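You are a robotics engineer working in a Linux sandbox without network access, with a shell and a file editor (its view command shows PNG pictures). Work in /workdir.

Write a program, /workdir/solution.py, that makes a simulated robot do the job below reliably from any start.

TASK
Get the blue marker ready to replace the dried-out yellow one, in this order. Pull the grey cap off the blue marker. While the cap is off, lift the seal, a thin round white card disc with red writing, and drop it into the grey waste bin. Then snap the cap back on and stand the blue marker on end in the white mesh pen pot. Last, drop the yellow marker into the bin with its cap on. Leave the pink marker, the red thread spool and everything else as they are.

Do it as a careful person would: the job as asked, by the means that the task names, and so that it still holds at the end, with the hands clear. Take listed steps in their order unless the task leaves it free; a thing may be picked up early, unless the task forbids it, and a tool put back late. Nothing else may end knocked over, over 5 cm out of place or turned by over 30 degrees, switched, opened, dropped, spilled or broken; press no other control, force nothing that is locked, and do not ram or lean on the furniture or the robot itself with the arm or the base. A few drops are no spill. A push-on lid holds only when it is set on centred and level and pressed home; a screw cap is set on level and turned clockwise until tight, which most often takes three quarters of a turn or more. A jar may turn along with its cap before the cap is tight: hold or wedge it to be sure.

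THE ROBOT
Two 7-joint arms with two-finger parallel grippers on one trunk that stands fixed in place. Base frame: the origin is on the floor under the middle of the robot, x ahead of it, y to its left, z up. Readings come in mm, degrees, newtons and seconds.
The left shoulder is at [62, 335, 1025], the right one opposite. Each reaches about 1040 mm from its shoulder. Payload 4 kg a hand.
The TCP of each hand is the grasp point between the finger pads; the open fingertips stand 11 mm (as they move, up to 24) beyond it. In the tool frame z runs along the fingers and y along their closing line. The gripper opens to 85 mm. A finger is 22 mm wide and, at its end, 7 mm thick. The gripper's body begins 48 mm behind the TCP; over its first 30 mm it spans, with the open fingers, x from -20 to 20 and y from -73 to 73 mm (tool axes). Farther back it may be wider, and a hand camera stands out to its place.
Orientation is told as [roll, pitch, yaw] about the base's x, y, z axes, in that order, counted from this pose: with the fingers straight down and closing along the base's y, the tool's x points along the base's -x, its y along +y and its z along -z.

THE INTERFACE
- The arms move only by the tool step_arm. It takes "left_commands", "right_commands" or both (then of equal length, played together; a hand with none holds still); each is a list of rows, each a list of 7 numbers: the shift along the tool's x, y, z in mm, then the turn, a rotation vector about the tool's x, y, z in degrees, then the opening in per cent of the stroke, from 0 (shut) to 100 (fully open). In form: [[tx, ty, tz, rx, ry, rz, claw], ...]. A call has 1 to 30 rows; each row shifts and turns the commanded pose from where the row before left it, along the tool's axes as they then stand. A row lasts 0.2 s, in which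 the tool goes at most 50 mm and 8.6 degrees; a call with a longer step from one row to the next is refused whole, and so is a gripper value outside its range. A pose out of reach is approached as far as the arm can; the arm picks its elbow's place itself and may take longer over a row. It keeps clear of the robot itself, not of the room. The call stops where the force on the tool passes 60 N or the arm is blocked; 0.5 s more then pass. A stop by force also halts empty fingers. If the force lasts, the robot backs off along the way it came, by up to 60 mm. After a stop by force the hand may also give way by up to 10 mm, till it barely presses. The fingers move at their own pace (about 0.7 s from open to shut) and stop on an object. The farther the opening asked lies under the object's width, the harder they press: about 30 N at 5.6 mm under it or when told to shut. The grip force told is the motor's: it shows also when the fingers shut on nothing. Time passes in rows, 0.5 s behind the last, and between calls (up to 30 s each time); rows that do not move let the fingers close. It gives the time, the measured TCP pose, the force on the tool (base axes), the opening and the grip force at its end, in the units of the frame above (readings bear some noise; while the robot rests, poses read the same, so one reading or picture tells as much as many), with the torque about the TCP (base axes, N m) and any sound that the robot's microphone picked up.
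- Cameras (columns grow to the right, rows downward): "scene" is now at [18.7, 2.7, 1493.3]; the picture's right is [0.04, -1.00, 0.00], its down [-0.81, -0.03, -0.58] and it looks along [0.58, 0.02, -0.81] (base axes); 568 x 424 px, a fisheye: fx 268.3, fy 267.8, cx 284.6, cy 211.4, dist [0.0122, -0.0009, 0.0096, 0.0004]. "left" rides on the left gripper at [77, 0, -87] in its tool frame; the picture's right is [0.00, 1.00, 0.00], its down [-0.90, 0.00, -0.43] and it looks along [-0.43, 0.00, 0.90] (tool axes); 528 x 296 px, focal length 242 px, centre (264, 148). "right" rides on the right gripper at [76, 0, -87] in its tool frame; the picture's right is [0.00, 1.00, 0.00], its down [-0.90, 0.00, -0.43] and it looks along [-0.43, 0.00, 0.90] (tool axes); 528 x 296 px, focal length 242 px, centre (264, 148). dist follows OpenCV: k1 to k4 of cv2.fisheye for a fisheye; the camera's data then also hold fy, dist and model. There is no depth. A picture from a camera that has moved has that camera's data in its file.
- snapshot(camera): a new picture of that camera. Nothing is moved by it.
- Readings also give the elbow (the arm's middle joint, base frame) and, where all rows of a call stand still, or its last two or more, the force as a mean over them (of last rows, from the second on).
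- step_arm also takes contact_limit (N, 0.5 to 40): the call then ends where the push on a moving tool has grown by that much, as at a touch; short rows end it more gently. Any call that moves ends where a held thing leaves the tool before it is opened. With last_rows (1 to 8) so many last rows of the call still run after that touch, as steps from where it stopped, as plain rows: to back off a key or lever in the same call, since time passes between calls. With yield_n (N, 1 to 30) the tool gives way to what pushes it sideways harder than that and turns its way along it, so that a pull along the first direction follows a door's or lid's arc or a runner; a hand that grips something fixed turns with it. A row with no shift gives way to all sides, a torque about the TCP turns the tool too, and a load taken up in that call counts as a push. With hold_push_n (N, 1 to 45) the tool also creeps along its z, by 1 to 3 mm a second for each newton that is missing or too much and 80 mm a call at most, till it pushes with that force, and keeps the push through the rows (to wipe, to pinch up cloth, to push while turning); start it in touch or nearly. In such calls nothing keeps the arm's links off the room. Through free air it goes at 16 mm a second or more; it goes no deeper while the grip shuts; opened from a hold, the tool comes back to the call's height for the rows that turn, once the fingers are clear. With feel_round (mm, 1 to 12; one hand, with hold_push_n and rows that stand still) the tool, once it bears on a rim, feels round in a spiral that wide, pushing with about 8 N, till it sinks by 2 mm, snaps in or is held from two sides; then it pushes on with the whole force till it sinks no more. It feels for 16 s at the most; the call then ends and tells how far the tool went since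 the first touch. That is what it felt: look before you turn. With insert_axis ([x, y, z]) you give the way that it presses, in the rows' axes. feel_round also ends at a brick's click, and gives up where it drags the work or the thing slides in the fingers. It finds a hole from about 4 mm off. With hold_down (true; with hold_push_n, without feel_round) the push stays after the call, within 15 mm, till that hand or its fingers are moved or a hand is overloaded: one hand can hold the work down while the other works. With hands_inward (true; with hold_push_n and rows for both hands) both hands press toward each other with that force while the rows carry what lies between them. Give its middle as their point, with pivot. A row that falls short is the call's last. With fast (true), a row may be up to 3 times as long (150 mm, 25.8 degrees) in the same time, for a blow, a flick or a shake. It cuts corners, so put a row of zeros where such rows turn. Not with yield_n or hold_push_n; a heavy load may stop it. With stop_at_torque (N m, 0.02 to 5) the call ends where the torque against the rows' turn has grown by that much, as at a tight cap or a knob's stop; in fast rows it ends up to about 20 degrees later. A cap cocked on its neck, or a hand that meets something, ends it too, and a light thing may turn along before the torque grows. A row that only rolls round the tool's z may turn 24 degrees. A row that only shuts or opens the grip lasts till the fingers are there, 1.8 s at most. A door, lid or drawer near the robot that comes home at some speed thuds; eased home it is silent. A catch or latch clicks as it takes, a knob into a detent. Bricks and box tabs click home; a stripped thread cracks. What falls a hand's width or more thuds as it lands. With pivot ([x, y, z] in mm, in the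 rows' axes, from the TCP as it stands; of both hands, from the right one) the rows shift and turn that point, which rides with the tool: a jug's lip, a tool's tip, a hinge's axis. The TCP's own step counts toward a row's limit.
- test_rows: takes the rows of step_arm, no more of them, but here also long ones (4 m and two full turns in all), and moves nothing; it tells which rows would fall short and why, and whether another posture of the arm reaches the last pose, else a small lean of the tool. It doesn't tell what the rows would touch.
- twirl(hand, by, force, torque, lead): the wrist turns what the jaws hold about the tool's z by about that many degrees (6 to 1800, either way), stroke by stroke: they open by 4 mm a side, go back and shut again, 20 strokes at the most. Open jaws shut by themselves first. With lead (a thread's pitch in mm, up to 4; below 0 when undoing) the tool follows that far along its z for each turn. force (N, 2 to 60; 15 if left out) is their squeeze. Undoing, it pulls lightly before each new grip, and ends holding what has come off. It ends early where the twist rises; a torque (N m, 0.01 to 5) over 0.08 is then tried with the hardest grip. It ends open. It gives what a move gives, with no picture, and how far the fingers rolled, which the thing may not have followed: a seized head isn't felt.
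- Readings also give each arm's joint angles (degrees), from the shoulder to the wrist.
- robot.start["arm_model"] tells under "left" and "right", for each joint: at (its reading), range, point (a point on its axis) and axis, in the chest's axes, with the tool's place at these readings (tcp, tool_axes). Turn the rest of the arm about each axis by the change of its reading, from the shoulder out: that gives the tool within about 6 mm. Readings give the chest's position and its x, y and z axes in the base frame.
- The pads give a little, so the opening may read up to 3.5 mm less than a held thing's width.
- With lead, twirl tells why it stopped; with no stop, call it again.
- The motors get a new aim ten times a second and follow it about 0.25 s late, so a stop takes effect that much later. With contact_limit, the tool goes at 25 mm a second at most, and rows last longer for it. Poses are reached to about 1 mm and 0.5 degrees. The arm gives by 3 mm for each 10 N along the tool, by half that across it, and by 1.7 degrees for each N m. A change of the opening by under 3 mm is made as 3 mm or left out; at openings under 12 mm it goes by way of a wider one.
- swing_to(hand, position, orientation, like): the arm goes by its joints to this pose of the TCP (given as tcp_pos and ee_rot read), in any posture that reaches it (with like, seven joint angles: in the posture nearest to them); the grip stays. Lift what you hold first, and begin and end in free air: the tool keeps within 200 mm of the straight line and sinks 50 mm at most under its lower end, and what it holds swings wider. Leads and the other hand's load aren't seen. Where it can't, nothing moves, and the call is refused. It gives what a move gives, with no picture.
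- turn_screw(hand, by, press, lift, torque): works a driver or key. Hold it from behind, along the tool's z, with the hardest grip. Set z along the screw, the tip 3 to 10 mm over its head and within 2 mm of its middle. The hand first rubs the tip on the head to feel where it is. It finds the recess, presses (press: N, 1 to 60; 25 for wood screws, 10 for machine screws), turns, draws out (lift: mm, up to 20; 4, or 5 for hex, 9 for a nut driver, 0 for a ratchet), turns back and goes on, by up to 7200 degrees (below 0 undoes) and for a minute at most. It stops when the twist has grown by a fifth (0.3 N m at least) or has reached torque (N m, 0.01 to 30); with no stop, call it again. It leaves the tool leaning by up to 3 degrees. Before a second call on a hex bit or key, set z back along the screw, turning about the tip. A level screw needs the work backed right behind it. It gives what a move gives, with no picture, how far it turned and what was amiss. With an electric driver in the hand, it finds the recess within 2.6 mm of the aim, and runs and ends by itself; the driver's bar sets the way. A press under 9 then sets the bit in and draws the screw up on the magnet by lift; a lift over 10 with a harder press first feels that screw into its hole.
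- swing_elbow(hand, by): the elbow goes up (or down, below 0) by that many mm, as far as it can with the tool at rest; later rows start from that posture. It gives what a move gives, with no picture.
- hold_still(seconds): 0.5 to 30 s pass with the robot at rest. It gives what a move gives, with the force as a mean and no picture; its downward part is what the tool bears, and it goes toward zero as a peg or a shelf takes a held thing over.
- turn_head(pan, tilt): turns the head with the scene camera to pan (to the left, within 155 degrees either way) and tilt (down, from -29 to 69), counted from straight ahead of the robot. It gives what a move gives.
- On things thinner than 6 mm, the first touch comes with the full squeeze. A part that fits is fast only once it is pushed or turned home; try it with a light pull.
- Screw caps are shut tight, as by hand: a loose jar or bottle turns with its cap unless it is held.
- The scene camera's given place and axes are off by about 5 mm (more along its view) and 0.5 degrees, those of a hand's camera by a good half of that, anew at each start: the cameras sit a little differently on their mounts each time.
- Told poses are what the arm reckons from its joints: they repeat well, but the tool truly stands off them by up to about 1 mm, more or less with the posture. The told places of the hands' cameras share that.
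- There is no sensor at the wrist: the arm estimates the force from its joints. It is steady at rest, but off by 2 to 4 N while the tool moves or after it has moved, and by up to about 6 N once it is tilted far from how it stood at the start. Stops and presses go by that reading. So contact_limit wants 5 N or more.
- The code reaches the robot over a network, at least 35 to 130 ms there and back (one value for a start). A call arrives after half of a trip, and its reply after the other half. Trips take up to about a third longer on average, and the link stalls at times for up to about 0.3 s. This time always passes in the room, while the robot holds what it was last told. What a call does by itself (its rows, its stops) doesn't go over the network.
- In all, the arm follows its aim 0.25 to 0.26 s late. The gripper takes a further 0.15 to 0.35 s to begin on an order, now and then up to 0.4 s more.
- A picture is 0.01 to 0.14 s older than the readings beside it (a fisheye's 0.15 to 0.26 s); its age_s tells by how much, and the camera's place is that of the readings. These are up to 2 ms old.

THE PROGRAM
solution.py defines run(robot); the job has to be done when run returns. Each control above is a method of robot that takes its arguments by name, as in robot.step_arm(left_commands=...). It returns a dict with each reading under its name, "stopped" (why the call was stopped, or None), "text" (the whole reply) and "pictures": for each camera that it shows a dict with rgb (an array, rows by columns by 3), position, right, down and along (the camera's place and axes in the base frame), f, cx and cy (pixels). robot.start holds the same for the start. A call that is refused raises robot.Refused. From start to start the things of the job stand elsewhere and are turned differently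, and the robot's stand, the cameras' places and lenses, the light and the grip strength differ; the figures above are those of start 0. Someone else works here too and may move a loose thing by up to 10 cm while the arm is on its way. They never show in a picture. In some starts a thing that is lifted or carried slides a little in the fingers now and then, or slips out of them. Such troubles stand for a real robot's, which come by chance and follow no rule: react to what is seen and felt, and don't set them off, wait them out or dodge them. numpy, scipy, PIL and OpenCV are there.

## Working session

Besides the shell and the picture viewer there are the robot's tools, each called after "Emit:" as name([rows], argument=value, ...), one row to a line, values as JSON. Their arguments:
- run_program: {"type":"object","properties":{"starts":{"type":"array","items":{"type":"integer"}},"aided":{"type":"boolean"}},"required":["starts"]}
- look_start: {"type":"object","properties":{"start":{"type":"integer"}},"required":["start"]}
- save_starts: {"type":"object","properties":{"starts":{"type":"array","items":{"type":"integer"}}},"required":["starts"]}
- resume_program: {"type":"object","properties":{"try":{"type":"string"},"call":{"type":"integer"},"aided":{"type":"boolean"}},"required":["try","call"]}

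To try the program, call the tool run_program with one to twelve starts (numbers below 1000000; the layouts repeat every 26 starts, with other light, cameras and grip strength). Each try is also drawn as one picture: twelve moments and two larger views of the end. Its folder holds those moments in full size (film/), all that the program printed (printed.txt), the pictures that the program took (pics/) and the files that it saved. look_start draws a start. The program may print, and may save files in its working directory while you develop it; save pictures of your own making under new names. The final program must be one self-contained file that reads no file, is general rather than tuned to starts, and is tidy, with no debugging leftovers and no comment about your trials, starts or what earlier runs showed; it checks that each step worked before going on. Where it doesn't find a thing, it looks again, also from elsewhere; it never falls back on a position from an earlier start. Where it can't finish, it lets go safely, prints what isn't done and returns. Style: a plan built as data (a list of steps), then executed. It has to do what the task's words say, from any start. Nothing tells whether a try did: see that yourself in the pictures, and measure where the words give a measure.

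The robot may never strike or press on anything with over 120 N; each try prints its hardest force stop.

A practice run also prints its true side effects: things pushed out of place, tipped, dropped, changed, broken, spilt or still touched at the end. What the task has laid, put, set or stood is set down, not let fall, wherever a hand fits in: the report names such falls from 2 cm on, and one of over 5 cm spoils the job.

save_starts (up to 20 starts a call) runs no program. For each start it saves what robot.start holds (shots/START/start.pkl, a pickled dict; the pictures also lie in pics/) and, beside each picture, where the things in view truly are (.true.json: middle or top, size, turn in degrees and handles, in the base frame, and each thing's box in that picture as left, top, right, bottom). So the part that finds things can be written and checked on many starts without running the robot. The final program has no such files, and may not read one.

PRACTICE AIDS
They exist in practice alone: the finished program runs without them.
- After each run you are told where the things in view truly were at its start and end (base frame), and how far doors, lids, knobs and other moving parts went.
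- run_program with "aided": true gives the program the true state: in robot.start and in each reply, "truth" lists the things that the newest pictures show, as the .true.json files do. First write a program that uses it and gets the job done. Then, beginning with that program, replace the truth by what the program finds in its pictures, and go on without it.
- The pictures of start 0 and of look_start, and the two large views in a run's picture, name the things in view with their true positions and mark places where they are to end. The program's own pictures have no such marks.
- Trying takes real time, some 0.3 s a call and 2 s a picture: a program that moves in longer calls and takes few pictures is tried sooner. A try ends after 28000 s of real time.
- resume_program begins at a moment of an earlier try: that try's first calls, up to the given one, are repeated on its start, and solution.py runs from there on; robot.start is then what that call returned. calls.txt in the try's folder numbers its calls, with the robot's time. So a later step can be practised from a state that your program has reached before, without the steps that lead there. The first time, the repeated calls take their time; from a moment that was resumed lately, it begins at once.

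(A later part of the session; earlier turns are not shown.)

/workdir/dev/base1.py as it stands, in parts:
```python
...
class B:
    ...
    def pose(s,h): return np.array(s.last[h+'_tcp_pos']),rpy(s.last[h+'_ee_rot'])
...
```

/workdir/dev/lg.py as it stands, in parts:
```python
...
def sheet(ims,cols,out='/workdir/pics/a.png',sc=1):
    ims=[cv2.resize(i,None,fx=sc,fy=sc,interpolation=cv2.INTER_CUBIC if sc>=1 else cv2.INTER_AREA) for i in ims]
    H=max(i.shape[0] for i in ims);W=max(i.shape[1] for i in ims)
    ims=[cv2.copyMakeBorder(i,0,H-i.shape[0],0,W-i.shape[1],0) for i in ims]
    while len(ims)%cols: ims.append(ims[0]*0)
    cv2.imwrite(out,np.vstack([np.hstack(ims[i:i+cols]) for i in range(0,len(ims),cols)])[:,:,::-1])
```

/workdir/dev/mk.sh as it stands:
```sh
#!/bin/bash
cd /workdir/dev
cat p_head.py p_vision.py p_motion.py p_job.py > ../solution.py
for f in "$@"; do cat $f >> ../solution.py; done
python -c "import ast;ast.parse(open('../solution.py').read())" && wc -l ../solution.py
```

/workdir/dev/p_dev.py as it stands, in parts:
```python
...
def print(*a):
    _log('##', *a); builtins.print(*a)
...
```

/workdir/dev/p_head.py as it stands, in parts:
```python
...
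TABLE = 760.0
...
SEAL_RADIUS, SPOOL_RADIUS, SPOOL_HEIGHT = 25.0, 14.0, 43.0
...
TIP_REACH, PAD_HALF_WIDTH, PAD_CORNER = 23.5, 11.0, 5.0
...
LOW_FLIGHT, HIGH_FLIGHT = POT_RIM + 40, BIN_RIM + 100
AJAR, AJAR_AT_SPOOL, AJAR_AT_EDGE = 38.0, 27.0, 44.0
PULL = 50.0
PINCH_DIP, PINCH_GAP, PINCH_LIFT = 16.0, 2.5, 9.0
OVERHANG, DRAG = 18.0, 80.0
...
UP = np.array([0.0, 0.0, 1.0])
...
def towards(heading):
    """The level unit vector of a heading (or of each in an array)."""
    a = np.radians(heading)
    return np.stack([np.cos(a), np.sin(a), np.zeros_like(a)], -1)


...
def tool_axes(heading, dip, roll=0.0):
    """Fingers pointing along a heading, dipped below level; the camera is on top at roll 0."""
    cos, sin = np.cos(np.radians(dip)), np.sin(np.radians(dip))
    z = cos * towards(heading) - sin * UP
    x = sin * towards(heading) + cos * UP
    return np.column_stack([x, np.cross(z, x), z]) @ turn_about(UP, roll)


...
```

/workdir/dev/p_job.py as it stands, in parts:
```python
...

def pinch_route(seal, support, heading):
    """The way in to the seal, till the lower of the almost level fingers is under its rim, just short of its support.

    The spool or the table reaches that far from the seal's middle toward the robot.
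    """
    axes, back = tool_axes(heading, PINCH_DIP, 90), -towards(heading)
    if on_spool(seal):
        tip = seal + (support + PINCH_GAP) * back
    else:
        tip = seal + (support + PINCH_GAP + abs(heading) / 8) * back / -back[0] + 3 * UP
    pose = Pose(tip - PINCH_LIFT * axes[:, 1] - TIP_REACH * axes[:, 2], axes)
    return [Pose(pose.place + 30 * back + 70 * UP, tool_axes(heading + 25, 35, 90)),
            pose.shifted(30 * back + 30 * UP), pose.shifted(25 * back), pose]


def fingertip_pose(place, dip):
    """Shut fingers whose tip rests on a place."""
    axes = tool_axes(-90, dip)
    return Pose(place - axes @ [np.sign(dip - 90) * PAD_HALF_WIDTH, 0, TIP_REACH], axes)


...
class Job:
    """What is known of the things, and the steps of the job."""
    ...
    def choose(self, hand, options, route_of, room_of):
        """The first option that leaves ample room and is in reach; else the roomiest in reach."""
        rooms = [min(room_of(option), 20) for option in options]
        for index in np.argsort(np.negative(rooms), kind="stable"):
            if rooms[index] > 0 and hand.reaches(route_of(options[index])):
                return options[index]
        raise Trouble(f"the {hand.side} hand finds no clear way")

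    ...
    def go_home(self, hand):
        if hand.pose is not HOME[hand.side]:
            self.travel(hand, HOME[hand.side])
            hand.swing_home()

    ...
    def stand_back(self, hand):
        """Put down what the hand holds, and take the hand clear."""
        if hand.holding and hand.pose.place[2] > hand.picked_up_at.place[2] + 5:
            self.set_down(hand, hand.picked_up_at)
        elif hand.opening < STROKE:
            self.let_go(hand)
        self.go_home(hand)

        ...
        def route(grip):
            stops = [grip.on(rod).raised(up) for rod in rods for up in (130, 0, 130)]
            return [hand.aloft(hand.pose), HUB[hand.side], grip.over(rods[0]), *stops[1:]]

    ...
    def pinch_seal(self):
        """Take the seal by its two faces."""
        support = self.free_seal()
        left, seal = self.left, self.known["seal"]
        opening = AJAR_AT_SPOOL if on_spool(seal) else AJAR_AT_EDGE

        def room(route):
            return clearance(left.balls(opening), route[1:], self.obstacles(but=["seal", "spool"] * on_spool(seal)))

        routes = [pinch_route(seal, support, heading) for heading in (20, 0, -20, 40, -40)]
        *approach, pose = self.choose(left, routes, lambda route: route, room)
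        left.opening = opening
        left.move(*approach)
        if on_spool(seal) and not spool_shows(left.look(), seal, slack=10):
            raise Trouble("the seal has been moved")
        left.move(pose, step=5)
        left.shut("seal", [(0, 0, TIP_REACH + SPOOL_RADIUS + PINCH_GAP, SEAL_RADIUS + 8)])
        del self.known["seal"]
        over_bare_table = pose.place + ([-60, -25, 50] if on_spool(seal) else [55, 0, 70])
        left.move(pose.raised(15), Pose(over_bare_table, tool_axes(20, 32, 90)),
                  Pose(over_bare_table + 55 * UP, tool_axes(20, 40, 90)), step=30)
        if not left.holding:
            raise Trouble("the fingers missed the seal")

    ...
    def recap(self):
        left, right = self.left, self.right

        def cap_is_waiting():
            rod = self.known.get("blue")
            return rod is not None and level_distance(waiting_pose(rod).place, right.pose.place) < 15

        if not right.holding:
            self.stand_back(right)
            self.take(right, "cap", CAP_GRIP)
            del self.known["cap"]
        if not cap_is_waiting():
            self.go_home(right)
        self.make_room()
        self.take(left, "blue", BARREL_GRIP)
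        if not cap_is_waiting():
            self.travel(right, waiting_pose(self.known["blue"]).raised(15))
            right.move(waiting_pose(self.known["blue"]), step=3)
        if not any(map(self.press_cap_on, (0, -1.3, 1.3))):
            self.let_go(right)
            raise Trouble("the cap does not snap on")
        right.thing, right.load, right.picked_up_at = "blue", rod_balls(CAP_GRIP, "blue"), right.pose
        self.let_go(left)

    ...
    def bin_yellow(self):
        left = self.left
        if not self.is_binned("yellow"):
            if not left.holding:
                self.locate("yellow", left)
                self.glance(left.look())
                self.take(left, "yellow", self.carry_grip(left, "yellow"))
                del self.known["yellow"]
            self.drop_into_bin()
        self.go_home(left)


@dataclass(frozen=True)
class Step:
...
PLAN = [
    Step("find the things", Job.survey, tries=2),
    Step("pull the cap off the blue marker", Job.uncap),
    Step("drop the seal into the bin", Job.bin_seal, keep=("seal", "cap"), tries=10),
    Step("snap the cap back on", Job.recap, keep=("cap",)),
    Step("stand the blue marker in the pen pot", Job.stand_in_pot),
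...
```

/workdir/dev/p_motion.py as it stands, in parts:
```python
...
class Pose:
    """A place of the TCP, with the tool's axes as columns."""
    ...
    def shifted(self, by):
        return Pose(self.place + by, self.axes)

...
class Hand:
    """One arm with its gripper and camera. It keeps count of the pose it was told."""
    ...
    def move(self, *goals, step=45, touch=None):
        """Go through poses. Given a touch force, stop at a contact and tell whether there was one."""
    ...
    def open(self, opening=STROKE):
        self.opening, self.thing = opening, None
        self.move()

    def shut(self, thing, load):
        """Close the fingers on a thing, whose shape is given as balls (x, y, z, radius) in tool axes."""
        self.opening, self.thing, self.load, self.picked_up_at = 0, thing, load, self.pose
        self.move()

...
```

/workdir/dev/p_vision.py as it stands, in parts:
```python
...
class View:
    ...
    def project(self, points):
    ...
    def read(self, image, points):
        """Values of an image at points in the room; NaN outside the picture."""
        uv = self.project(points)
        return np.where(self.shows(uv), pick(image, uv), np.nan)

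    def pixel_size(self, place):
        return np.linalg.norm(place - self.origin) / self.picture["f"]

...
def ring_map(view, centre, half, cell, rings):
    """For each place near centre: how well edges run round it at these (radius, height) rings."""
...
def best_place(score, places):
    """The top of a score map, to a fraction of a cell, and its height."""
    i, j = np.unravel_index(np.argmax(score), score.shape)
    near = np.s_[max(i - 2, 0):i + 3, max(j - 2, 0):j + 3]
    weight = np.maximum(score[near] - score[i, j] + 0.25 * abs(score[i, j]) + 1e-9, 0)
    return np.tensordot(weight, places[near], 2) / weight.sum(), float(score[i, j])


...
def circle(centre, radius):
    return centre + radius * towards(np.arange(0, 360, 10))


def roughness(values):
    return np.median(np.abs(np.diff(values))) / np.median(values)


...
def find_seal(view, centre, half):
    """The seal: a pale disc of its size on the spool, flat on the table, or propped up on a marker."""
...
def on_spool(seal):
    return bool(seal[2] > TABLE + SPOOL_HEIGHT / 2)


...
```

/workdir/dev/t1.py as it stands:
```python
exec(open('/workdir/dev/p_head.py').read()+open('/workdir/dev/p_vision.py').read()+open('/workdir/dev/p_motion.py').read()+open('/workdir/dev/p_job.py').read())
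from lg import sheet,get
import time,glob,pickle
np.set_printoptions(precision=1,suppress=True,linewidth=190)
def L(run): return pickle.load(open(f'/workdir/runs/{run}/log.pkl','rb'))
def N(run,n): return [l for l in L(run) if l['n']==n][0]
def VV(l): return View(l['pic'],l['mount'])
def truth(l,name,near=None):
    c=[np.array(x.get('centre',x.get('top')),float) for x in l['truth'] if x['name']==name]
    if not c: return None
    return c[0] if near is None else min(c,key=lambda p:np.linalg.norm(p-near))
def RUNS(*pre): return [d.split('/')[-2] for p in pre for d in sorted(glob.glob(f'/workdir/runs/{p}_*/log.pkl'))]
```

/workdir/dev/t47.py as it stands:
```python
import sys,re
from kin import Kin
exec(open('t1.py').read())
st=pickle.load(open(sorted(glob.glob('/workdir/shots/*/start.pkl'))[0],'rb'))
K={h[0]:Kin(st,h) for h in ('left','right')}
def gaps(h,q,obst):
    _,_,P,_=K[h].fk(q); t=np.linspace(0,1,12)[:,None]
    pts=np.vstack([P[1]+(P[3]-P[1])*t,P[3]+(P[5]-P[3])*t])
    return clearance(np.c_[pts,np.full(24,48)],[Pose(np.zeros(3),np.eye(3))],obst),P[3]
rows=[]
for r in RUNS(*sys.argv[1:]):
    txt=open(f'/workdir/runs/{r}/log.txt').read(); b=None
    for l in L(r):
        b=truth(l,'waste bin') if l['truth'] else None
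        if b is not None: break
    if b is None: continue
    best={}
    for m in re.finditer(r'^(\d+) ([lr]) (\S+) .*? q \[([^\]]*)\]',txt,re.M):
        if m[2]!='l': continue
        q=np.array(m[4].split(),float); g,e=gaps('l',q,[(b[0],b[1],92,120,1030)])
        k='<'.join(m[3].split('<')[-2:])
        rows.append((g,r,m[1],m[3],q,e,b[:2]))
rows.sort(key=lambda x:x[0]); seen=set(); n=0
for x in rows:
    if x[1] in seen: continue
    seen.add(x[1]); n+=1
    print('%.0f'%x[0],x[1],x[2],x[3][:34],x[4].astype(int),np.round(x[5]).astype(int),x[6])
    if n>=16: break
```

Emit:
resume_program(try="031_start310", call=89, aided=true)

```text
start 310: the program ran to its end; ended at 93 s after 2 calls; force stops 0; side effects: blue marker is still touched; blue marker/cap is still touched; bin is still touched; picture: runs/033_start310/film.png
truly, at the start (base frame, mm): marker middle [600.0, -102.0, 768.0], turned -90.0 degrees; round greeting topper middle [600.0, 40.0, 803.0], turned -90.0 degrees; pen pot top [553.0, -303.0, 764.0], turned -103.0 degrees; marker middle [580.0, 138.0, 768.0], turned -90.0 degrees
truly, at the end (base frame, mm): marker middle [666.0, -84.0, 768.0], turned -1.0 degrees; pen pot top [553.0, -303.0, 764.0], turned -103.0 degrees; marker middle [580.0, 138.0, 768.0], turned -90.0 degrees; marker cap middle [656.0, -191.0, 768.0], turned 174.0 degrees; thread spool middle [600.0, 40.0, 781.0], turned -90.0 degrees; gift box lip middle [795.0, -44.0, 783.0], turned to -0.0 degrees (shut 0.0, open 36.0); gift box lip middle [799.0, -48.0, 764.0], turned to -0.0 degrees (shut 0.0, open 36.0); pen pot middle [553.0, -303.0, 809.0], turned -103.0 degrees; unfinished gift box middle [808.0, -67.0, 780.0], turned 44.0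 degrees; bone folder middle [815.0, -217.0, 763.0], turned -139.0 degrees; marker cap middle [580.0, 81.0, 768.0], turned -90.0 degrees; gift box lip middle [821.0, -19.0, 783.0], turned to -0.0 degrees (shut 0.0, open 36.0); tapered flap middle [852.0, -102.0, 815.0], turned to -2.0 degrees (shut 90.0, open -2.0); glue bottle middle [740.0, 215.0, 816.0], turned -70.0 degrees; tape runner middle [945.0, -263.0, 774.0], turned -87.0 degrees; glue spreader middle [858.0, 151.0, 762.0], turned 118.0 degrees
truly, parts that move: gift box lip turns from 0 (shut) to 36 (open) degrees: -0 at the start, -0 to -0 on the way, -0 at the end; tapered flap turns from 90 (shut) to -2 (open) degrees: -2 at the start, -2 to -2 on the way, -2 at the end; gift box side turns from 0 (shut) to 10 (open) degrees: 0 at the start, 0 to 0 on the way, 0 at the end; square flap turns from 90 (shut) to 6 (open) degrees: 6 at the start, 6 to 6 on the way, 6 at the end; rhinestone pack end turns from -30 (shut) to 30 (open) degrees: 16.5 at the start, 16.5 to 16.5 on the way, 16.5 at the end; gift box lip turns from 0 (shut) to 36 (open) degrees: -0 at the start, -0 to -0 on the way, -0 at the end; gift box lip turns from 0 (shut) to 36 (open) degrees: -0 at the start, -0 to -0 on the way, -0 at the end
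[663.4 -55.2 801.7] 0.0 [172.1, -81.0, 104.7, 63.4, 51.3, 53.7, 47.0] [473.0, 373.9, 1097.2] [0.0, -0.4, 1.4] [('marker', [666.0, -84.0, 768.0]), ('marker', [580.0, 138.0, 768.0]), ('marker', [666.0, -84.0, 768.0]), ('marker', [580.0, 138.0, 768.0])]
```

```bash
cd /workdir/dev; python - <<'E'
def sub(f,a,b):
    s=open(f).read(); assert s.count(a)==1,(f,a,s.count(a)); open(f,'w').write(s.replace(a,b))
s=open('p_job.py').read(); a=s.index('def pinch_route'); b=s.index('def fingertip_pose')
s=s[:a]+'''def pinch_route(seal, support, heading):
    """The way to the seal for almost level fingers: three poses to come before its rim, then those that lead in.

    The lower finger passes beside the spool, or stops short of the table's edge; either reaches as far from the
    seal's middle as the support tells.
    """
    axes, back = tool_axes(heading, PINCH_DIP, 90), -towards(heading)
    lift, clear = (6 if on_spool(seal) else 13), support + PINCH_GAP
    middle = Pose(seal - lift * axes[:, 1] - TIP_REACH * axes[:, 2], axes)
    ready = middle.shifted((SEAL_RADIUS + 17) * back)
    if on_spool(seal):
        aside = (clear + PAD_HALF_WIDTH) * axes[:, 0]
        entry = [ready.shifted(aside), middle.shifted(aside - 5 * back)]
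    else:
        entry = [middle.shifted((clear + abs(heading) / 8) * back / -back[0])]
    return [Pose(ready.place + 5 * back + 70 * UP, tool_axes(heading + 25, 35, 90)),
            ready.shifted(5 * back + 30 * UP), ready, *entry]


'''+s[b:]
open('p_job.py','w').write(s)
sub('p_head.py','PINCH_DIP, PINCH_GAP, PINCH_LIFT = 16.0, 2.5, 9.0','PINCH_DIP, PINCH_GAP = 18.0, 2.5')
sub('p_head.py','38.0, 27.0, 44.0','38.0, 34.0, 44.0')
sub('p_job.py','''        *approach, pose = self.choose(left, routes, lambda route: route, room)
        left.opening = opening
        left.move(*approach)
''','''        route = self.choose(left, routes, lambda route: route, room)
        left.opening, pose = opening, route[-1]
        left.move(*route[:3])
''')
sub('p_job.py','''        left.move(pose, step=5)
        left.shut("seal", [(0, 0, TIP_REACH + SPOOL_RADIUS + PINCH_GAP, SEAL_RADIUS + 8)])
''','''        left.move(*route[3:], step=6)
        left.shut("seal", [(*(seal - pose.place) @ pose.axes, SEAL_RADIUS + 8)])
''')
sub('p_job.py','''        if not right.holding:
            self.stand_back(right)
''','''        self.go_home(left)
        if not right.holding:
            self.stand_back(right)
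''')
E
cat > f_pinch.py <<'E'

_shut = Hand.shut
def _where(hand, tag):
    r = hand.robot.snapshot(camera='left'); T = {t['name']: t for t in r['truth']}; m = hand.measured
    s, p = T.get('round greeting topper'), T.get('thread spool')
    print(tag, hand.width, s and (s.get('tilt'), (np.array(s['centre']) - m.place) @ m.axes), p and (p['centre'], p.get('tilt')), hand.readings['left_ft_force'])
def _shut2(self, thing, load):
    if thing == 'seal': _where(self, 'in')
    _shut(self, thing, load)
    if thing == 'seal': _where(self, 'shut')
Hand.shut = _shut2
_dib = Job.drop_into_bin
def _dib2(self):
    _where(self.left, 'carried'); _dib(self)
Job.drop_into_bin = _dib2
del PLAN[3:]
E
./mk.sh p_dev.py f_pinch.py
```

```text
1450 ../solution.py
```

Emit:
run_program(starts=[311,104,206,308], aided=true)

```text
start 311: the program ran to its end; ended at 108 s after 83 calls; force stops 0; side effects: blue marker/cap is still touched; picture: runs/034_start311/film.png
truly, at the start (base frame, mm): marker middle [650.0, -152.0, 768.0], turned -90.0 degrees; round greeting topper middle [650.0, -10.0, 803.0], turned -90.0 degrees; pen pot top [675.0, -340.0, 764.0], turned 73.0 degrees; marker middle [630.0, 88.0, 768.0], turned -90.0 degrees
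truly, at the end (base frame, mm): marker middle [555.0, -131.0, 768.0], turned -89.0 degrees; round greeting topper middle [602.0, 329.0, 764.0], turned -67.0 degrees; bin top [626.0, 303.0, 764.0], turned 0.0 degrees; marker middle [630.0, 88.0, 768.0], turned -90.0 degrees; marker cap middle [558.0, -238.0, 768.0], turned -177.0 degrees; pen pot middle [675.0, -340.0, 809.0], turned 73.0 degrees; thread spool middle [650.0, -10.0, 781.0], turned -90.0 degrees; waste bin middle [626.0, 303.0, 895.0], turned 0.0 degrees; bone folder middle [865.0, -267.0, 763.0], turned -139.0 degrees; rhinestone pack end middle [823.0, -410.0, 766.0], turned to 16.5 degrees (shut -30.0, open 30.0); gift box lip middle [845.0, -94.0, 783.0], turned to -0.0 degrees (shut 0.0, open 36.0); unfinished gift box middle [858.0, -117.0, 780.0], turned 44.0 degrees; pack of red rhinestones middle [875.0, -384.0, 771.0], turned -64.0 degrees; tapered flap middle [902.0, -152.0, 815.0], turned to -2.0 degrees (shut 90.0, open -2.0); gift box lip middle [871.0, -69.0, 783.0], turned to -0.0 degrees (shut 0.0, open 36.0); glue bottle middle [790.0, 165.0, 816.0], turned -70.0 degrees
truly, parts that move: gift box lip turns from 0 (shut) to 36 (open) degrees: -0 at the start, -0 to -0 on the way, -0 at the end; tapered flap turns from 90 (shut) to -2 (open) degrees: -2 at the start, -2 to -2 on the way, -2 at the end; square flap turns from 90 (shut) to 6 (open) degrees: 6 at the start, 6 to 6 on the way, 6 at the end; gift box side turns from 0 (shut) to 10 (open) degrees: 0 at the start, 0 to 0 on the way, 0 at the end; gift box lip turns from 0 (shut) to 36 (open) degrees: -0 at the start, -0 to -0 on the way, -0 at the end; rhinestone pack end turns from -30 (shut) to 30 (open) degrees: 16.5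 at the start, 16.5 to 16.5 on the way, 16.5 at the end
Could not pull the cap off the blue marker: stopped in row 8 (right hand): the held thing left the tool; the commanded pose is now the measured one.
in 34.5 (0, array([-28.3,   8.6,  19.8])) ([650.0, -10.0, 781.0], 0) [0.2, 0.9, 1.2]
shut 0.4 (17, array([-29.8,  -0.2,  21. ])) ([650.0, -10.0, 781.0], 0) [0.1, 0.8, 1.3]
carried 0.4 (39, array([-30.1,   0.3,  21.8])) None [0.4, 0.7, 0.7]
The job is done.

start 104: the program ran to its end; ended at 56 s after 57 calls; force stops 0; side effects: blue marker/cap is still touched; picture: runs/034_start104/film.png
truly, at the start (base frame, mm): marker middle [650.0, -152.0, 768.0], turned -90.0 degrees; round greeting topper middle [650.0, -10.0, 803.0], turned -90.0 degrees; pen pot top [545.0, -432.0, 764.0], turned -119.0 degrees; marker middle [630.0, 88.0, 768.0], turned -90.0 degrees
truly, at the end (base frame, mm): marker middle [651.0, -152.0, 768.0], turned -90.0 degrees; round greeting topper middle [600.0, 324.0, 764.0], turned -107.0 degrees; bin top [610.0, 300.0, 764.0], turned -90.0 degrees; pen pot top [545.0, -432.0, 764.0], turned -119.0 degrees; marker middle [630.0, 88.0, 768.0], turned -90.0 degrees; marker cap middle [649.0, -259.0, 768.0], turned -143.0 degrees; pen pot middle [545.0, -432.0, 809.0], turned -119.0 degrees; bone folder middle [865.0, -267.0, 763.0], turned -139.0 degrees; waste bin middle [610.0, 300.0, 895.0], turned -90.0 degrees; thread spool middle [650.0, -10.0, 781.0], turned -90.0 degrees; unfinished gift box middle [858.0, -117.0, 780.0], turned 44.0 degrees; pack of red rhinestones middle [875.0, -384.0, 771.0], turned -64.0 degrees; gift box lip middle [845.0, -94.0, 783.0], turned to -0.0 degrees (shut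 0.0, open 36.0); tapered flap middle [902.0, -152.0, 815.0], turned to -2.0 degrees (shut 90.0, open -2.0); gift box lip middle [871.0, -69.0, 783.0], turned to -0.0 degrees (shut 0.0, open 36.0); gift tag middle [800.0, -560.0, 760.0], turned -86.0 degrees
truly, parts that move: gift box lip turns from 0 (shut) to 36 (open) degrees: -0 at the start, -0 to -0 on the way, -0 at the end; tapered flap turns from 90 (shut) to -2 (open) degrees: -2 at the start, -2 to -2 on the way, -2 at the end; gift box side turns from 0 (shut) to 10 (open) degrees: 0 at the start, 0 to 0 on the way, 0 at the end; square flap turns from 90 (shut) to 6 (open) degrees: 6 at the start, 6 to 6 on the way, 6 at the end; rhinestone pack end turns from -30 (shut) to 30 (open) degrees: 16.5 at the start, 16.5 to 16.5 on the way, 16.5 at the end; gift box lip turns from 0 (shut) to 36 (open) degrees: -0 at the start, -0 to -0 on the way, -0 at the end
in 34.0 (0, array([-27.9,   7.6,  18.4])) ([650.0, -10.0, 781.0], 0) [-4.7, -2.1, 0.1]
shut 0.3 (18, array([-29.3,   0.2,  19.1])) ([650.0, -10.0, 781.0], 0) [-4.9, -1.9, -0.1]
carried 0.3 (40, array([-29.2,  -0.3,  18.9])) None [-4.2, -1.3, 0.3]
The job is done.

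start 206: the program ran to its end; ended at 84 s after 79 calls; force stops 0; side effects: blue marker/cap is still touched; picture: runs/034_start206/film.png
truly, at the start (base frame, mm): marker middle [600.0, -102.0, 768.0], turned -90.0 degrees; round greeting topper middle [600.0, 40.0, 803.0], turned -90.0 degrees; pen pot top [553.0, -303.0, 764.0], turned -103.0 degrees; marker middle [580.0, 138.0, 768.0], turned -90.0 degrees
truly, at the end (base frame, mm): marker middle [660.0, -83.0, 768.0], turned -90.0 degrees; round greeting topper middle [513.0, 481.0, 764.0], turned -87.0 degrees; bin top [528.0, 464.0, 764.0], turned 79.0 degrees; pen pot top [553.0, -303.0, 764.0], turned -103.0 degrees; marker middle [580.0, 138.0, 768.0], turned -90.0 degrees; marker cap middle [659.0, -189.0, 768.0], turned -145.0 degrees; pen pot middle [553.0, -303.0, 809.0], turned -103.0 degrees; bone folder middle [815.0, -217.0, 763.0], turned -139.0 degrees; unfinished gift box middle [808.0, -67.0, 780.0], turned 44.0 degrees; gift box lip middle [795.0, -44.0, 783.0], turned to -0.0 degrees (shut 0.0, open 36.0); gift box lip middle [799.0, -48.0, 764.0], turned to -0.0 degrees (shut 0.0, open 36.0); tapered flap middle [852.0, -102.0, 815.0], turned to -2.0 degrees (shut 90.0, open -2.0); gift box lip middle [821.0, -19.0, 783.0], turned to -0.0 degrees (shut 0.0, open 36.0); thread spool middle [600.0, 40.0, 781.0], turned -90.0 degrees; waste bin middle [528.0, 464.0, 895.0], turned 79.0 degrees; marker cap middle [580.0, 81.0, 768.0], turned -90.0 degrees
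truly, parts that move: gift box lip turns from 0 (shut) to 36 (open) degrees: -0 at the start, -0 to -0 on the way, -0 at the end; tapered flap turns from 90 (shut) to -2 (open) degrees: -2 at the start, -2 to -2 on the way, -2 at the end; gift box side turns from 0 (shut) to 10 (open) degrees: 0 at the start, 0 to 0 on the way, 0 at the end; square flap turns from 90 (shut) to 6 (open) degrees: 6 at the start, 6 to 6 on the way, 6 at the end; rhinestone pack end turns from -30 (shut) to 30 (open) degrees: 16.5 at the start, 16.5 to 16.5 on the way, 16.5 at the end; gift box lip turns from 0 (shut) to 36 (open) degrees: -0 at the start, -0 to -0 on the way, -0 at the end
in 34.3 (0, array([-27.4,   7.6,  18. ])) ([600.0, 40.0, 781.0], 0) [0.1, 0.0, 1.8]
shut 0.3 (18, array([-28. ,  -0.1,  19.3])) ([600.0, 40.0, 781.0], 0) [0.1, 0.0, 1.9]
carried 0.3 (40, array([-27.4,   0.1,  18.3])) None [0.1, 0.1, 1.8]
The job is done.

start 308: the program ran to its end; ended at 418 s after 349 calls; force stops 0; side effects: blue marker/cap is still touched; picture: runs/034_start308/film.png
truly, at the start (base frame, mm): marker middle [650.0, -152.0, 768.0], turned -90.0 degrees; round greeting topper middle [650.0, -10.0, 803.0], turned -90.0 degrees; pen pot top [539.0, -407.0, 764.0], turned 145.0 degrees; marker middle [630.0, 88.0, 768.0], turned -90.0 degrees; waste bin middle [575.0, 297.0, 895.0], turned -90.0 degrees
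truly, at the end (base frame, mm): marker middle [650.0, -152.0, 768.0], turned -90.0 degrees; round greeting topper middle [551.0, 301.0, 764.0], turned 92.0 degrees; bin top [576.0, 300.0, 764.0], turned -90.0 degrees; pen pot top [539.0, -407.0, 764.0], turned 145.0 degrees; marker middle [630.0, 88.0, 768.0], turned -90.0 degrees; marker cap middle [651.0, -259.0, 768.0], turned 8.0 degrees; pen pot middle [539.0, -407.0, 809.0], turned 145.0 degrees; bone folder middle [865.0, -267.0, 763.0], turned -139.0 degrees; waste bin middle [576.0, 300.0, 895.0], turned -90.0 degrees; unfinished gift box middle [858.0, -117.0, 780.0], turned 44.0 degrees; thread spool middle [650.0, -10.0, 781.0], turned -90.0 degrees; pack of red rhinestones middle [875.0, -384.0, 771.0], turned -64.0 degrees; gift box lip middle [845.0, -94.0, 783.0], turned to -0.0 degrees (shut 0.0, open 36.0); tapered flap middle [902.0, -152.0, 815.0], turned to -2.0 degrees (shut 90.0, open -2.0); marker cap middle [630.0, 31.0, 768.0], turned -90.0 degrees; gift box lip middle [871.0, -69.0, 783.0], turned to -0.0 degrees (shut 0.0, open 36.0)
truly, parts that move: gift box lip turns from 0 (shut) to 36 (open) degrees: -0 at the start, -0 to -0 on the way, -0 at the end; tapered flap turns from 90 (shut) to -2 (open) degrees: -2 at the start, -2 to -2 on the way, -2 at the end; gift box side turns from 0 (shut) to 10 (open) degrees: 0 at the start, 0 to 0 on the way, 0 at the end; square flap turns from 90 (shut) to 6 (open) degrees: 6 at the start, 6 to 6 on the way, 6 at the end; rhinestone pack end turns from -30 (shut) to 30 (open) degrees: 16.5 at the start, 16.5 to 16.5 on the way, 16.5 at the end; gift box lip turns from 0 (shut) to 36 (open) degrees: -0 at the start, -0 to -0 on the way, -0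 at the end; gift box lip turns from 0 (shut) to 36 (open) degrees: -0 at the start, -0 to -0 on the way, -0 at the end
in 34.4 (0, array([-27.4,   6.8,  19.9])) ([650.0, -10.0, 781.0], 0) [-0.4, 0.9, 3.1]
shut 0.3 (18, array([-28.6,  -0.6,  20.1])) ([650.0, -10.0, 781.0], 0) [-0.3, 0.7, 3.1]
Could not drop the seal into the bin: stopped in row 12 (left hand): the held thing left the tool; the commanded pose is now the measured one.
Could not drop the seal into the bin: the seal is nowhere to be seen.
in 44.0 (180, array([-1.3,  7.9, 39.5])) ([650.0, -10.0, 781.0], 0) [-1.0, 0.3, 3.2]
shut 0.3 (163, array([-0.9,  0.1, 41. ])) ([650.0, -10.0, 781.0], 0) [-1.0, 0.4, 3.6]
Could not drop the seal into the bin: stopped in row 12 (left hand): the held thing left the tool; the commanded pose is now the measured one.
in 44.3 (180, array([-0.2,  9.4, 35. ])) ([650.0, -10.0, 781.0], 0) [0.2, 0.3, 2.8]
shut 0.3 (162, array([-1. ,  0.1, 38. ])) ([650.0, -10.0, 781.0], 0) [1.0, 0.0, 3.2]
Could not drop the seal into the bin: stopped in row 6 (left hand): the held thing left the tool; the commanded pose is now the measured one.
in 44.0 (180, array([-0.5,  9.2, 34.2])) ([650.0, -10.0, 781.0], 0) [-1.2, -0.2, 3.1]
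shut 0.3 (162, array([-0.7,  0.1, 36.6])) ([650.0, -10.0, 781.0], 0) [-0.9, -0.2, 2.7]
Could not drop the seal into the bin: stopped in row 6 (left hand): the held thing left the tool; the commanded pose is now the measured one.
in 44.3 (0, array([-0.6,  8.6, 34.4])) ([650.0, -10.0, 781.0], 0) [0.5, 1.7, 2.3]
shut 0.3 (17, array([-1.1, -0.4, 36.2])) ([650.0, -10.0, 781.0], 0) [0.6, 1.9, 2.5]
carried 0.3 (41, array([-1.9, -0.8, 40.5])) ([650.0, -10.0, 781.0], 0) [-0.9, -0.1, 2.3]
The job is done.
```

```bash
cd /workdir/runs; grep -v " test " 034_start308/log.txt | grep "round gree\|waste bin\|^## Could\|= locate\|= edge\|blocked" | sed 's/marker[^ ]*\[[^]]*\]\/[^ ]*//g' | cut -c1-170 | sed -n 6,60p; cd ../dev; python t47.py 034
```

```text
   = locate  [648.5 -16.1 803. ]
45 snap left _where<_shut2<pinch_seal round gree[652, -8, 810]/-87.0/18
## Could not drop the seal into the bin: stopped in row 12 (left hand): the held thing left the tool; the commanded pose is now the measured one.
58 snap left sight<hover_over_bin<is_binned round gree[596, 149, 760]/90.0/180
## Could not drop the seal into the bin: the seal is nowhere to be seen.
   = locate  [597.3 147.1 760. ]
   = edge 471.4088409879854
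102 snap left sight<look_at_seal<free_seal round gree[529, 150, 760]/89.0/180
   = edge 470.5801760747662
114 snap left sight<look_at_seal<free_seal round gree[480, 150, 760]/88.0/180 waste bin[576, 300, 895]/-90.0/0
   = edge 469.2556381956776
120 snap left _where<_shut2<pinch_seal round gree[484, 151, 767]/89.0/163
## Could not drop the seal into the bin: stopped in row 12 (left hand): the held thing left the tool; the commanded pose is now the measured one.
133 snap left sight<hover_over_bin<is_binned round gree[597, 128, 760]/89.0/180
   = locate  [599.5 127.2 760. ]
   = edge 471.32391982608215
155 snap left sight<look_at_seal<free_seal round gree[531, 129, 760]/88.0/180
   = edge 470.1579240176744
167 snap left sight<look_at_seal<free_seal round gree[481, 128, 760]/88.0/180
   = edge 469.0618450980781
179 snap left sight<look_at_seal<free_seal round gree[476, 129, 760]/87.0/180
   = edge 469.3646952601512
185 snap left _where<_shut2<pinch_seal round gree[481, 131, 768]/89.0/162
## Could not drop the seal into the bin: stopped in row 6 (left hand): the held thing left the tool; the commanded pose is now the measured one.
195 snap left sight<hover_over_bin<is_binned round gree[521, 120, 760]/94.0/180
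   = locate  [521.7 118.5 760. ]
   = locate  [523.3 118.7 760. ]
   = edge 470.31510304358903
250 snap left sight<look_at_seal<free_seal round gree[483, 120, 760]/93.0/180
   = edge 469.06736351491713
262 snap left sight<look_at_seal<free_seal round gree[475, 120, 760]/93.0/180
   = edge 469.42867757772177
268 snap left _where<_shut2<pinch_seal round gree[480, 122, 768]/94.0/162
## Could not drop the seal into the bin: stopped in row 6 (left hand): the held thing left the tool; the commanded pose is now the measured one.
278 snap left sight<hover_over_bin<is_binned round gree[559, 125, 760]/117.0/0
   = locate  [558.6 124.  760. ]
   = edge 470.6962101459312
305 snap left sight<look_at_seal<free_seal round gree[497, 126, 760]/116.0/0
   = edge 469.82109568200315
317 snap left sight<look_at_seal<free_seal round gree[481, 125, 760]/116.0/0
   = edge 469.1531807307984
329 snap left sight<look_at_seal<free_seal round gree[475, 124, 760]/116.0/0
   = edge 469.15808816390773
335 snap left _where<_shut2<pinch_seal round gree[479, 126, 768]/116.0/17
340 snap left _where<_dib2<bin_seal round gree[604, 311, 1104]/115.0/41
343 snap left sight<hover_over_bin<drop_into_bin round gree[582, 299, 1090]/87.0/81
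349 snap left sight<hover_over_bin<is_binned round gree[551, 301, 764]/92.0/0
44 034_start308 243 slide_seal<free_seal<pinch_seal [26 44  3 93 -3 43 68] [ 325  207 1327] [575. 297.]
55 034_start311 57 let_go<uncap [ 20  47  -5  86 -45  42 100] [ 351  230 1312] [626. 303.]
57 034_start104 18 take<uncap [ 23  65  -4  56 -38  50  88] [ 413  186 1203] [610. 300.]
145 034_start206 40 take<uncap [ 17  63  -3  62 -41  51  97] [ 420  226 1216] [528. 464.]
```

```bash
cd /workdir/dev; cat > t48.py <<'E'
exec(open('t1.py').read())
import sys
run,a,b=sys.argv[1],int(sys.argv[2]),int(sys.argv[3]); S=np.array([float(sys.argv[4]),float(sys.argv[5]),760.])
ims=[]
for l in L(run):
    if a<=l['n']<=b:
        v=VV(l); score,places=ring_map(v,S,20,1.5,[(SEAL_RADIUS,TABLE)]); p,q=best_place(score,places)
        pale=v.rgb.min(2); inner,outer=(v.read(pale,circle(p,SEAL_RADIUS+by)) for by in (-5,6))
        print(l['n'],l['cam'],l['tag'][:22],p,'q %.2f px %.2f'%(q,v.pixel_size(p)),'paler %.2f rough %.3f p80 %.0f'%((inner>1.07*outer).mean(),roughness(inner),np.percentile(inner,80)),find_seal(v,S,150))
        u=v.project(S).astype(int); im=np.pad(l['pic']['rgb'],((50,50),(50,50),(0,0))); u=np.clip(u,0,[im.shape[1]-101,im.shape[0]-101]); ims.append(im[u[1]:u[1]+100,u[0]:u[0]+100])
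sheet(ims,6,sc=2.5)
E
python t48.py 034_start308 58 92 596 149 2>&1 | grep -v Warn
```

```text
58 left sight<hover_over_bin<i [582.6 168.5 760. ] q 0.05 px 1.88 paler 0.08 rough nan p80 nan None
60 scene overview<locate<sight [612.  146.5 760. ] q 0.76 px 3.56 paler 1.00 rough 0.009 p80 205 None
63 left look_from<locate<sight [597.6 147.5 760. ] q 0.44 px 2.03 paler 0.64 rough 0.003 p80 181 None
69 left look_from<locate<sight [599.  147.7 760. ] q 0.49 px 2.14 paler 0.47 rough 0.004 p80 170 None
74 scene overview<locate<sight [607.8 140.3 760. ] q 0.75 px 3.58 paler 1.00 rough 0.007 p80 209 None
76 scene overview<locate<sight [612.3 153.1 760. ] q 0.79 px 3.56 paler 1.00 rough 0.007 p80 214 None
77 left look_from<locate<sight [585.5 168.5 760. ] q 0.16 px 2.40 paler 0.31 rough 0.051 p80 65 None
80 left sight<hover_over_bin<i [576.9 168.5 760. ] q 0.03 px 1.88 paler 0.08 rough nan p80 nan None
83 left look_from<locate<sight [597.3 147.  760. ] q 0.51 px 2.03 paler 0.72 rough 0.002 p80 191 [597.3 147.  760. ]
90 left sight<look_at_seal<fre [596.1 148.2 760. ] q 0.74 px 1.09 paler 1.00 rough 0.011 p80 199 [596.1 148.2 760. ]
```

View /workdir/pics/a.png

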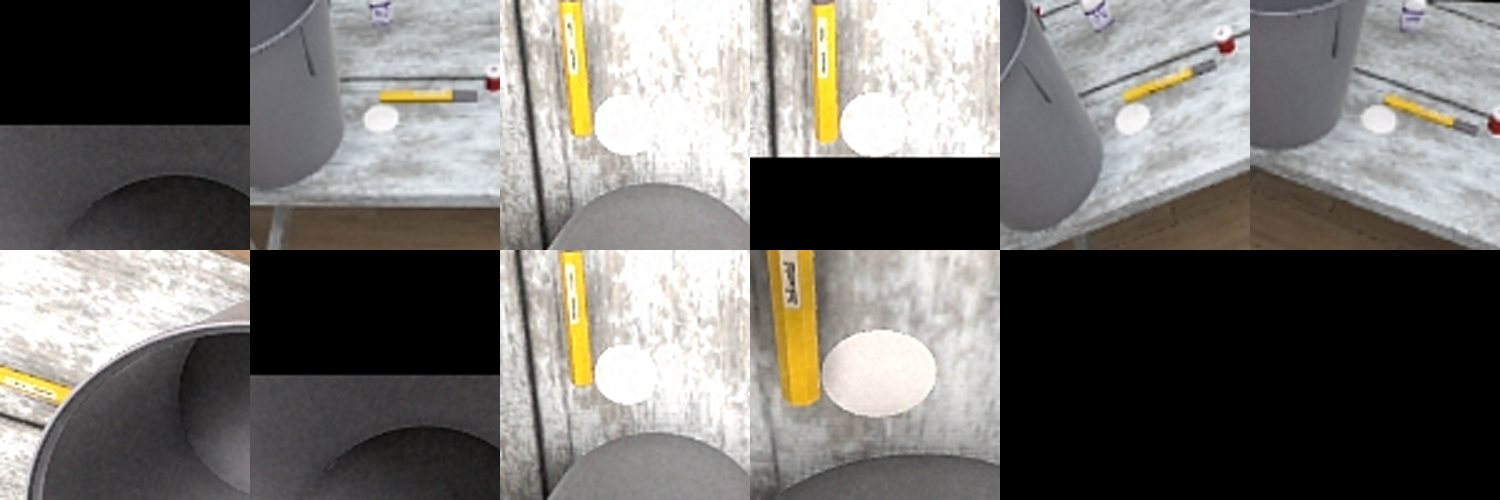

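```bash
cd /workdir/dev && ls && cat mk.sh && cat p_head.py
```

```text
bak
bak2
bak3
bak4
base0.py
base1.py
cam.py
e1.py
e2.py
e3.py
e4.py
f_pinch.py
f_pot.py
f_pre.py
f_seal.py
f_shift.py
kin.py
lg.py
mk.sh
mont.py
p_dev.py
p_head.py
p_job.py
p_motion.py
p_vision.py
s1.py
sm.sh
t1.py
t2.py
t20.py
t21.py
t22.py
t23.py
t3.py
t30.py
t31.py
t32.py
t33.py
t34.py
t35.py
t36.py
t4.py
t40.py
t41.py
t42.py
t43.py
t44.py
t45.py
t46.py
t47.py
t48.py
t5.py
t6.py
t7.py
t8.py
v1.py
x1.py
x2.py
x3.py
x4.py
x5.py
#!/bin/bash
cd /workdir/dev
cat p_head.py p_vision.py p_motion.py p_job.py > ../solution.py
for f in "$@"; do cat $f >> ../solution.py; done
python -c "import ast;ast.parse(open('../solution.py').read())" && wc -l ../solution.py
"""Ready the blue marker, bin the seal and the yellow marker.

The left hand holds the blue barrel on the table while the right hand pulls
the cap off and keeps it. The left hand pinches the seal by its faces and
drops it into the bin, then holds the barrel again for the cap. The right hand
stands the marker in the pot, and the left hand bins the yellow marker.

Lengths are in mm, angles in degrees, places in the robot's base frame.
"""
import itertools
from collections import Counter
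from dataclasses import dataclass
from functools import partial

import cv2
import numpy as np
from scipy.ndimage import map_coordinates
from scipy.spatial.transform import Rotation

# The workplace and its things.
NAMES = {"blue": "blue marker", "yellow": "yellow marker", "cap": "cap", "seal": "seal",
         "pot": "pen pot", "bin": "bin"}
TABLE = 760.0
ROD_RADIUS, BARREL_LENGTH, CAP_LENGTH, NIB_LENGTH = 8.0, 104.0, 36.0, 26.0
SEAL_RADIUS, SPOOL_RADIUS, SPOOL_HEIGHT = 25.0, 14.0, 43.0
POT_RADIUS, POT_HEIGHT = 40.0, 98.0
BIN_RADIUS, BIN_FOOT_RADIUS, BIN_HEIGHT = 120.0, 92.0, 270.0
FLOOR_THICKNESS = 4.0
AXIS_HEIGHT, SPOOL_TOP = TABLE + ROD_RADIUS, TABLE + SPOOL_HEIGHT
POT_RIM, BIN_RIM = TABLE + POT_HEIGHT, TABLE + BIN_HEIGHT

# The hand, in its tool frame.
STROKE = 85.0
TIP_REACH, PAD_HALF_WIDTH, PAD_CORNER = 23.5, 11.0, 5.0
MOUNT_AT = np.array([76.3, 0.0, -86.2])
MOUNT_AXES = np.array([[0, 1, 0], [-0.9027, 0, -0.4303], [-0.4303, 0, 0.9027]]).T
OPEN_PAD_Y, OPEN_PAD_TIP = 42.6, 12.0

# How the hands work.
GRIP_HEIGHT = TABLE + 25.5
LOW_FLIGHT, HIGH_FLIGHT = POT_RIM + 40, BIN_RIM + 100
AJAR, AJAR_AT_SPOOL, AJAR_AT_EDGE = 38.0, 34.0, 44.0
PULL = 50.0
PINCH_DIP, PINCH_GAP = 18.0, 2.5
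OVERHANG, DRAG = 18.0, 80.0
REACH_CENTRE, REACH_HALF = np.array([580.0, -50, TABLE]), (260, 640)
WORK_CENTRE, WORK_HALF = np.array([570.0, -170, AXIS_HEIGHT]), (150, 160)

# What the pictures must show.
PURITY = {"blue": 0.5, "yellow": 0.6}
GOOD_FIT, CLOSE_FIT = 0.22, 0.3

UP = np.array([0.0, 0.0, 1.0])
FINGERS_DOWN = np.diag([-1.0, 1.0, -1.0])


class Trouble(Exception):
    """A step did not work out."""


# ---------------------------------------------------------------- geometry

def unit(v):
    return v / np.linalg.norm(v, axis=-1, keepdims=True)


def towards(heading):
    """The level unit vector of a heading (or of each in an array)."""
    a = np.radians(heading)
    return np.stack([np.cos(a), np.sin(a), np.zeros_like(a)], -1)


def heading_of(v):
    return float(np.degrees(np.arctan2(v[1], v[0])))


def wrap(angle):
    return (angle + 180) % 360 - 180


def at_height(place, z):
    return np.array([place[0], place[1], z], float)


def level_distance(a, b):
    return float(np.hypot(a[0] - b[0], a[1] - b[1]))


def turn_about(axis, angle):
    return Rotation.from_rotvec(np.asarray(axis) * angle, degrees=True).as_matrix()


def tool_axes(heading, dip, roll=0.0):
    """Fingers pointing along a heading, dipped below level; the camera is on top at roll 0."""
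    cos, sin = np.cos(np.radians(dip)), np.sin(np.radians(dip))
    z = cos * towards(heading) - sin * UP
    x = sin * towards(heading) + cos * UP
    return np.column_stack([x, np.cross(z, x), z]) @ turn_about(UP, roll)


def climb(score, start, steps, rounds=6, reach=2):
    """Maximise a vectorised score on a grid that gets finer each round."""
    best, steps = np.array(start, float), np.array(steps, float)
    for span in [reach] + [1] * (rounds - 1):
        grid = np.array(list(itertools.product(range(-span, span + 1), repeat=len(best))))
        for _ in range(1 if span > 1 else 4):
            values = score(best + grid * steps)
            move = grid[np.argmax(values)]
            best = best + move * steps
            if not move.any():
                break
        steps = steps / 2
    return best, float(values.max())


@dataclass(frozen=True)
class Rod:
    """A marker lying on the table: where its coloured barrel ends, and which way the cap points."""
    shoulder: np.ndarray
    heading: float

    @property
    def axis(self):
        return towards(self.heading)

    def at(self, along):
        return self.shoulder + np.multiply.outer(along, self.axis)

    @property
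    def middle(self):
        return self.at(-BARREL_LENGTH / 2)

    @property
    def reversed(self):
        return Rod(self.at(-BARREL_LENGTH), wrap(self.heading + 180))

    def offset_from(self, other):
        ends = np.array([0, -BARREL_LENGTH])
        return float(np.linalg.norm(self.at(ends) - other.at(ends), axis=1).max())
```

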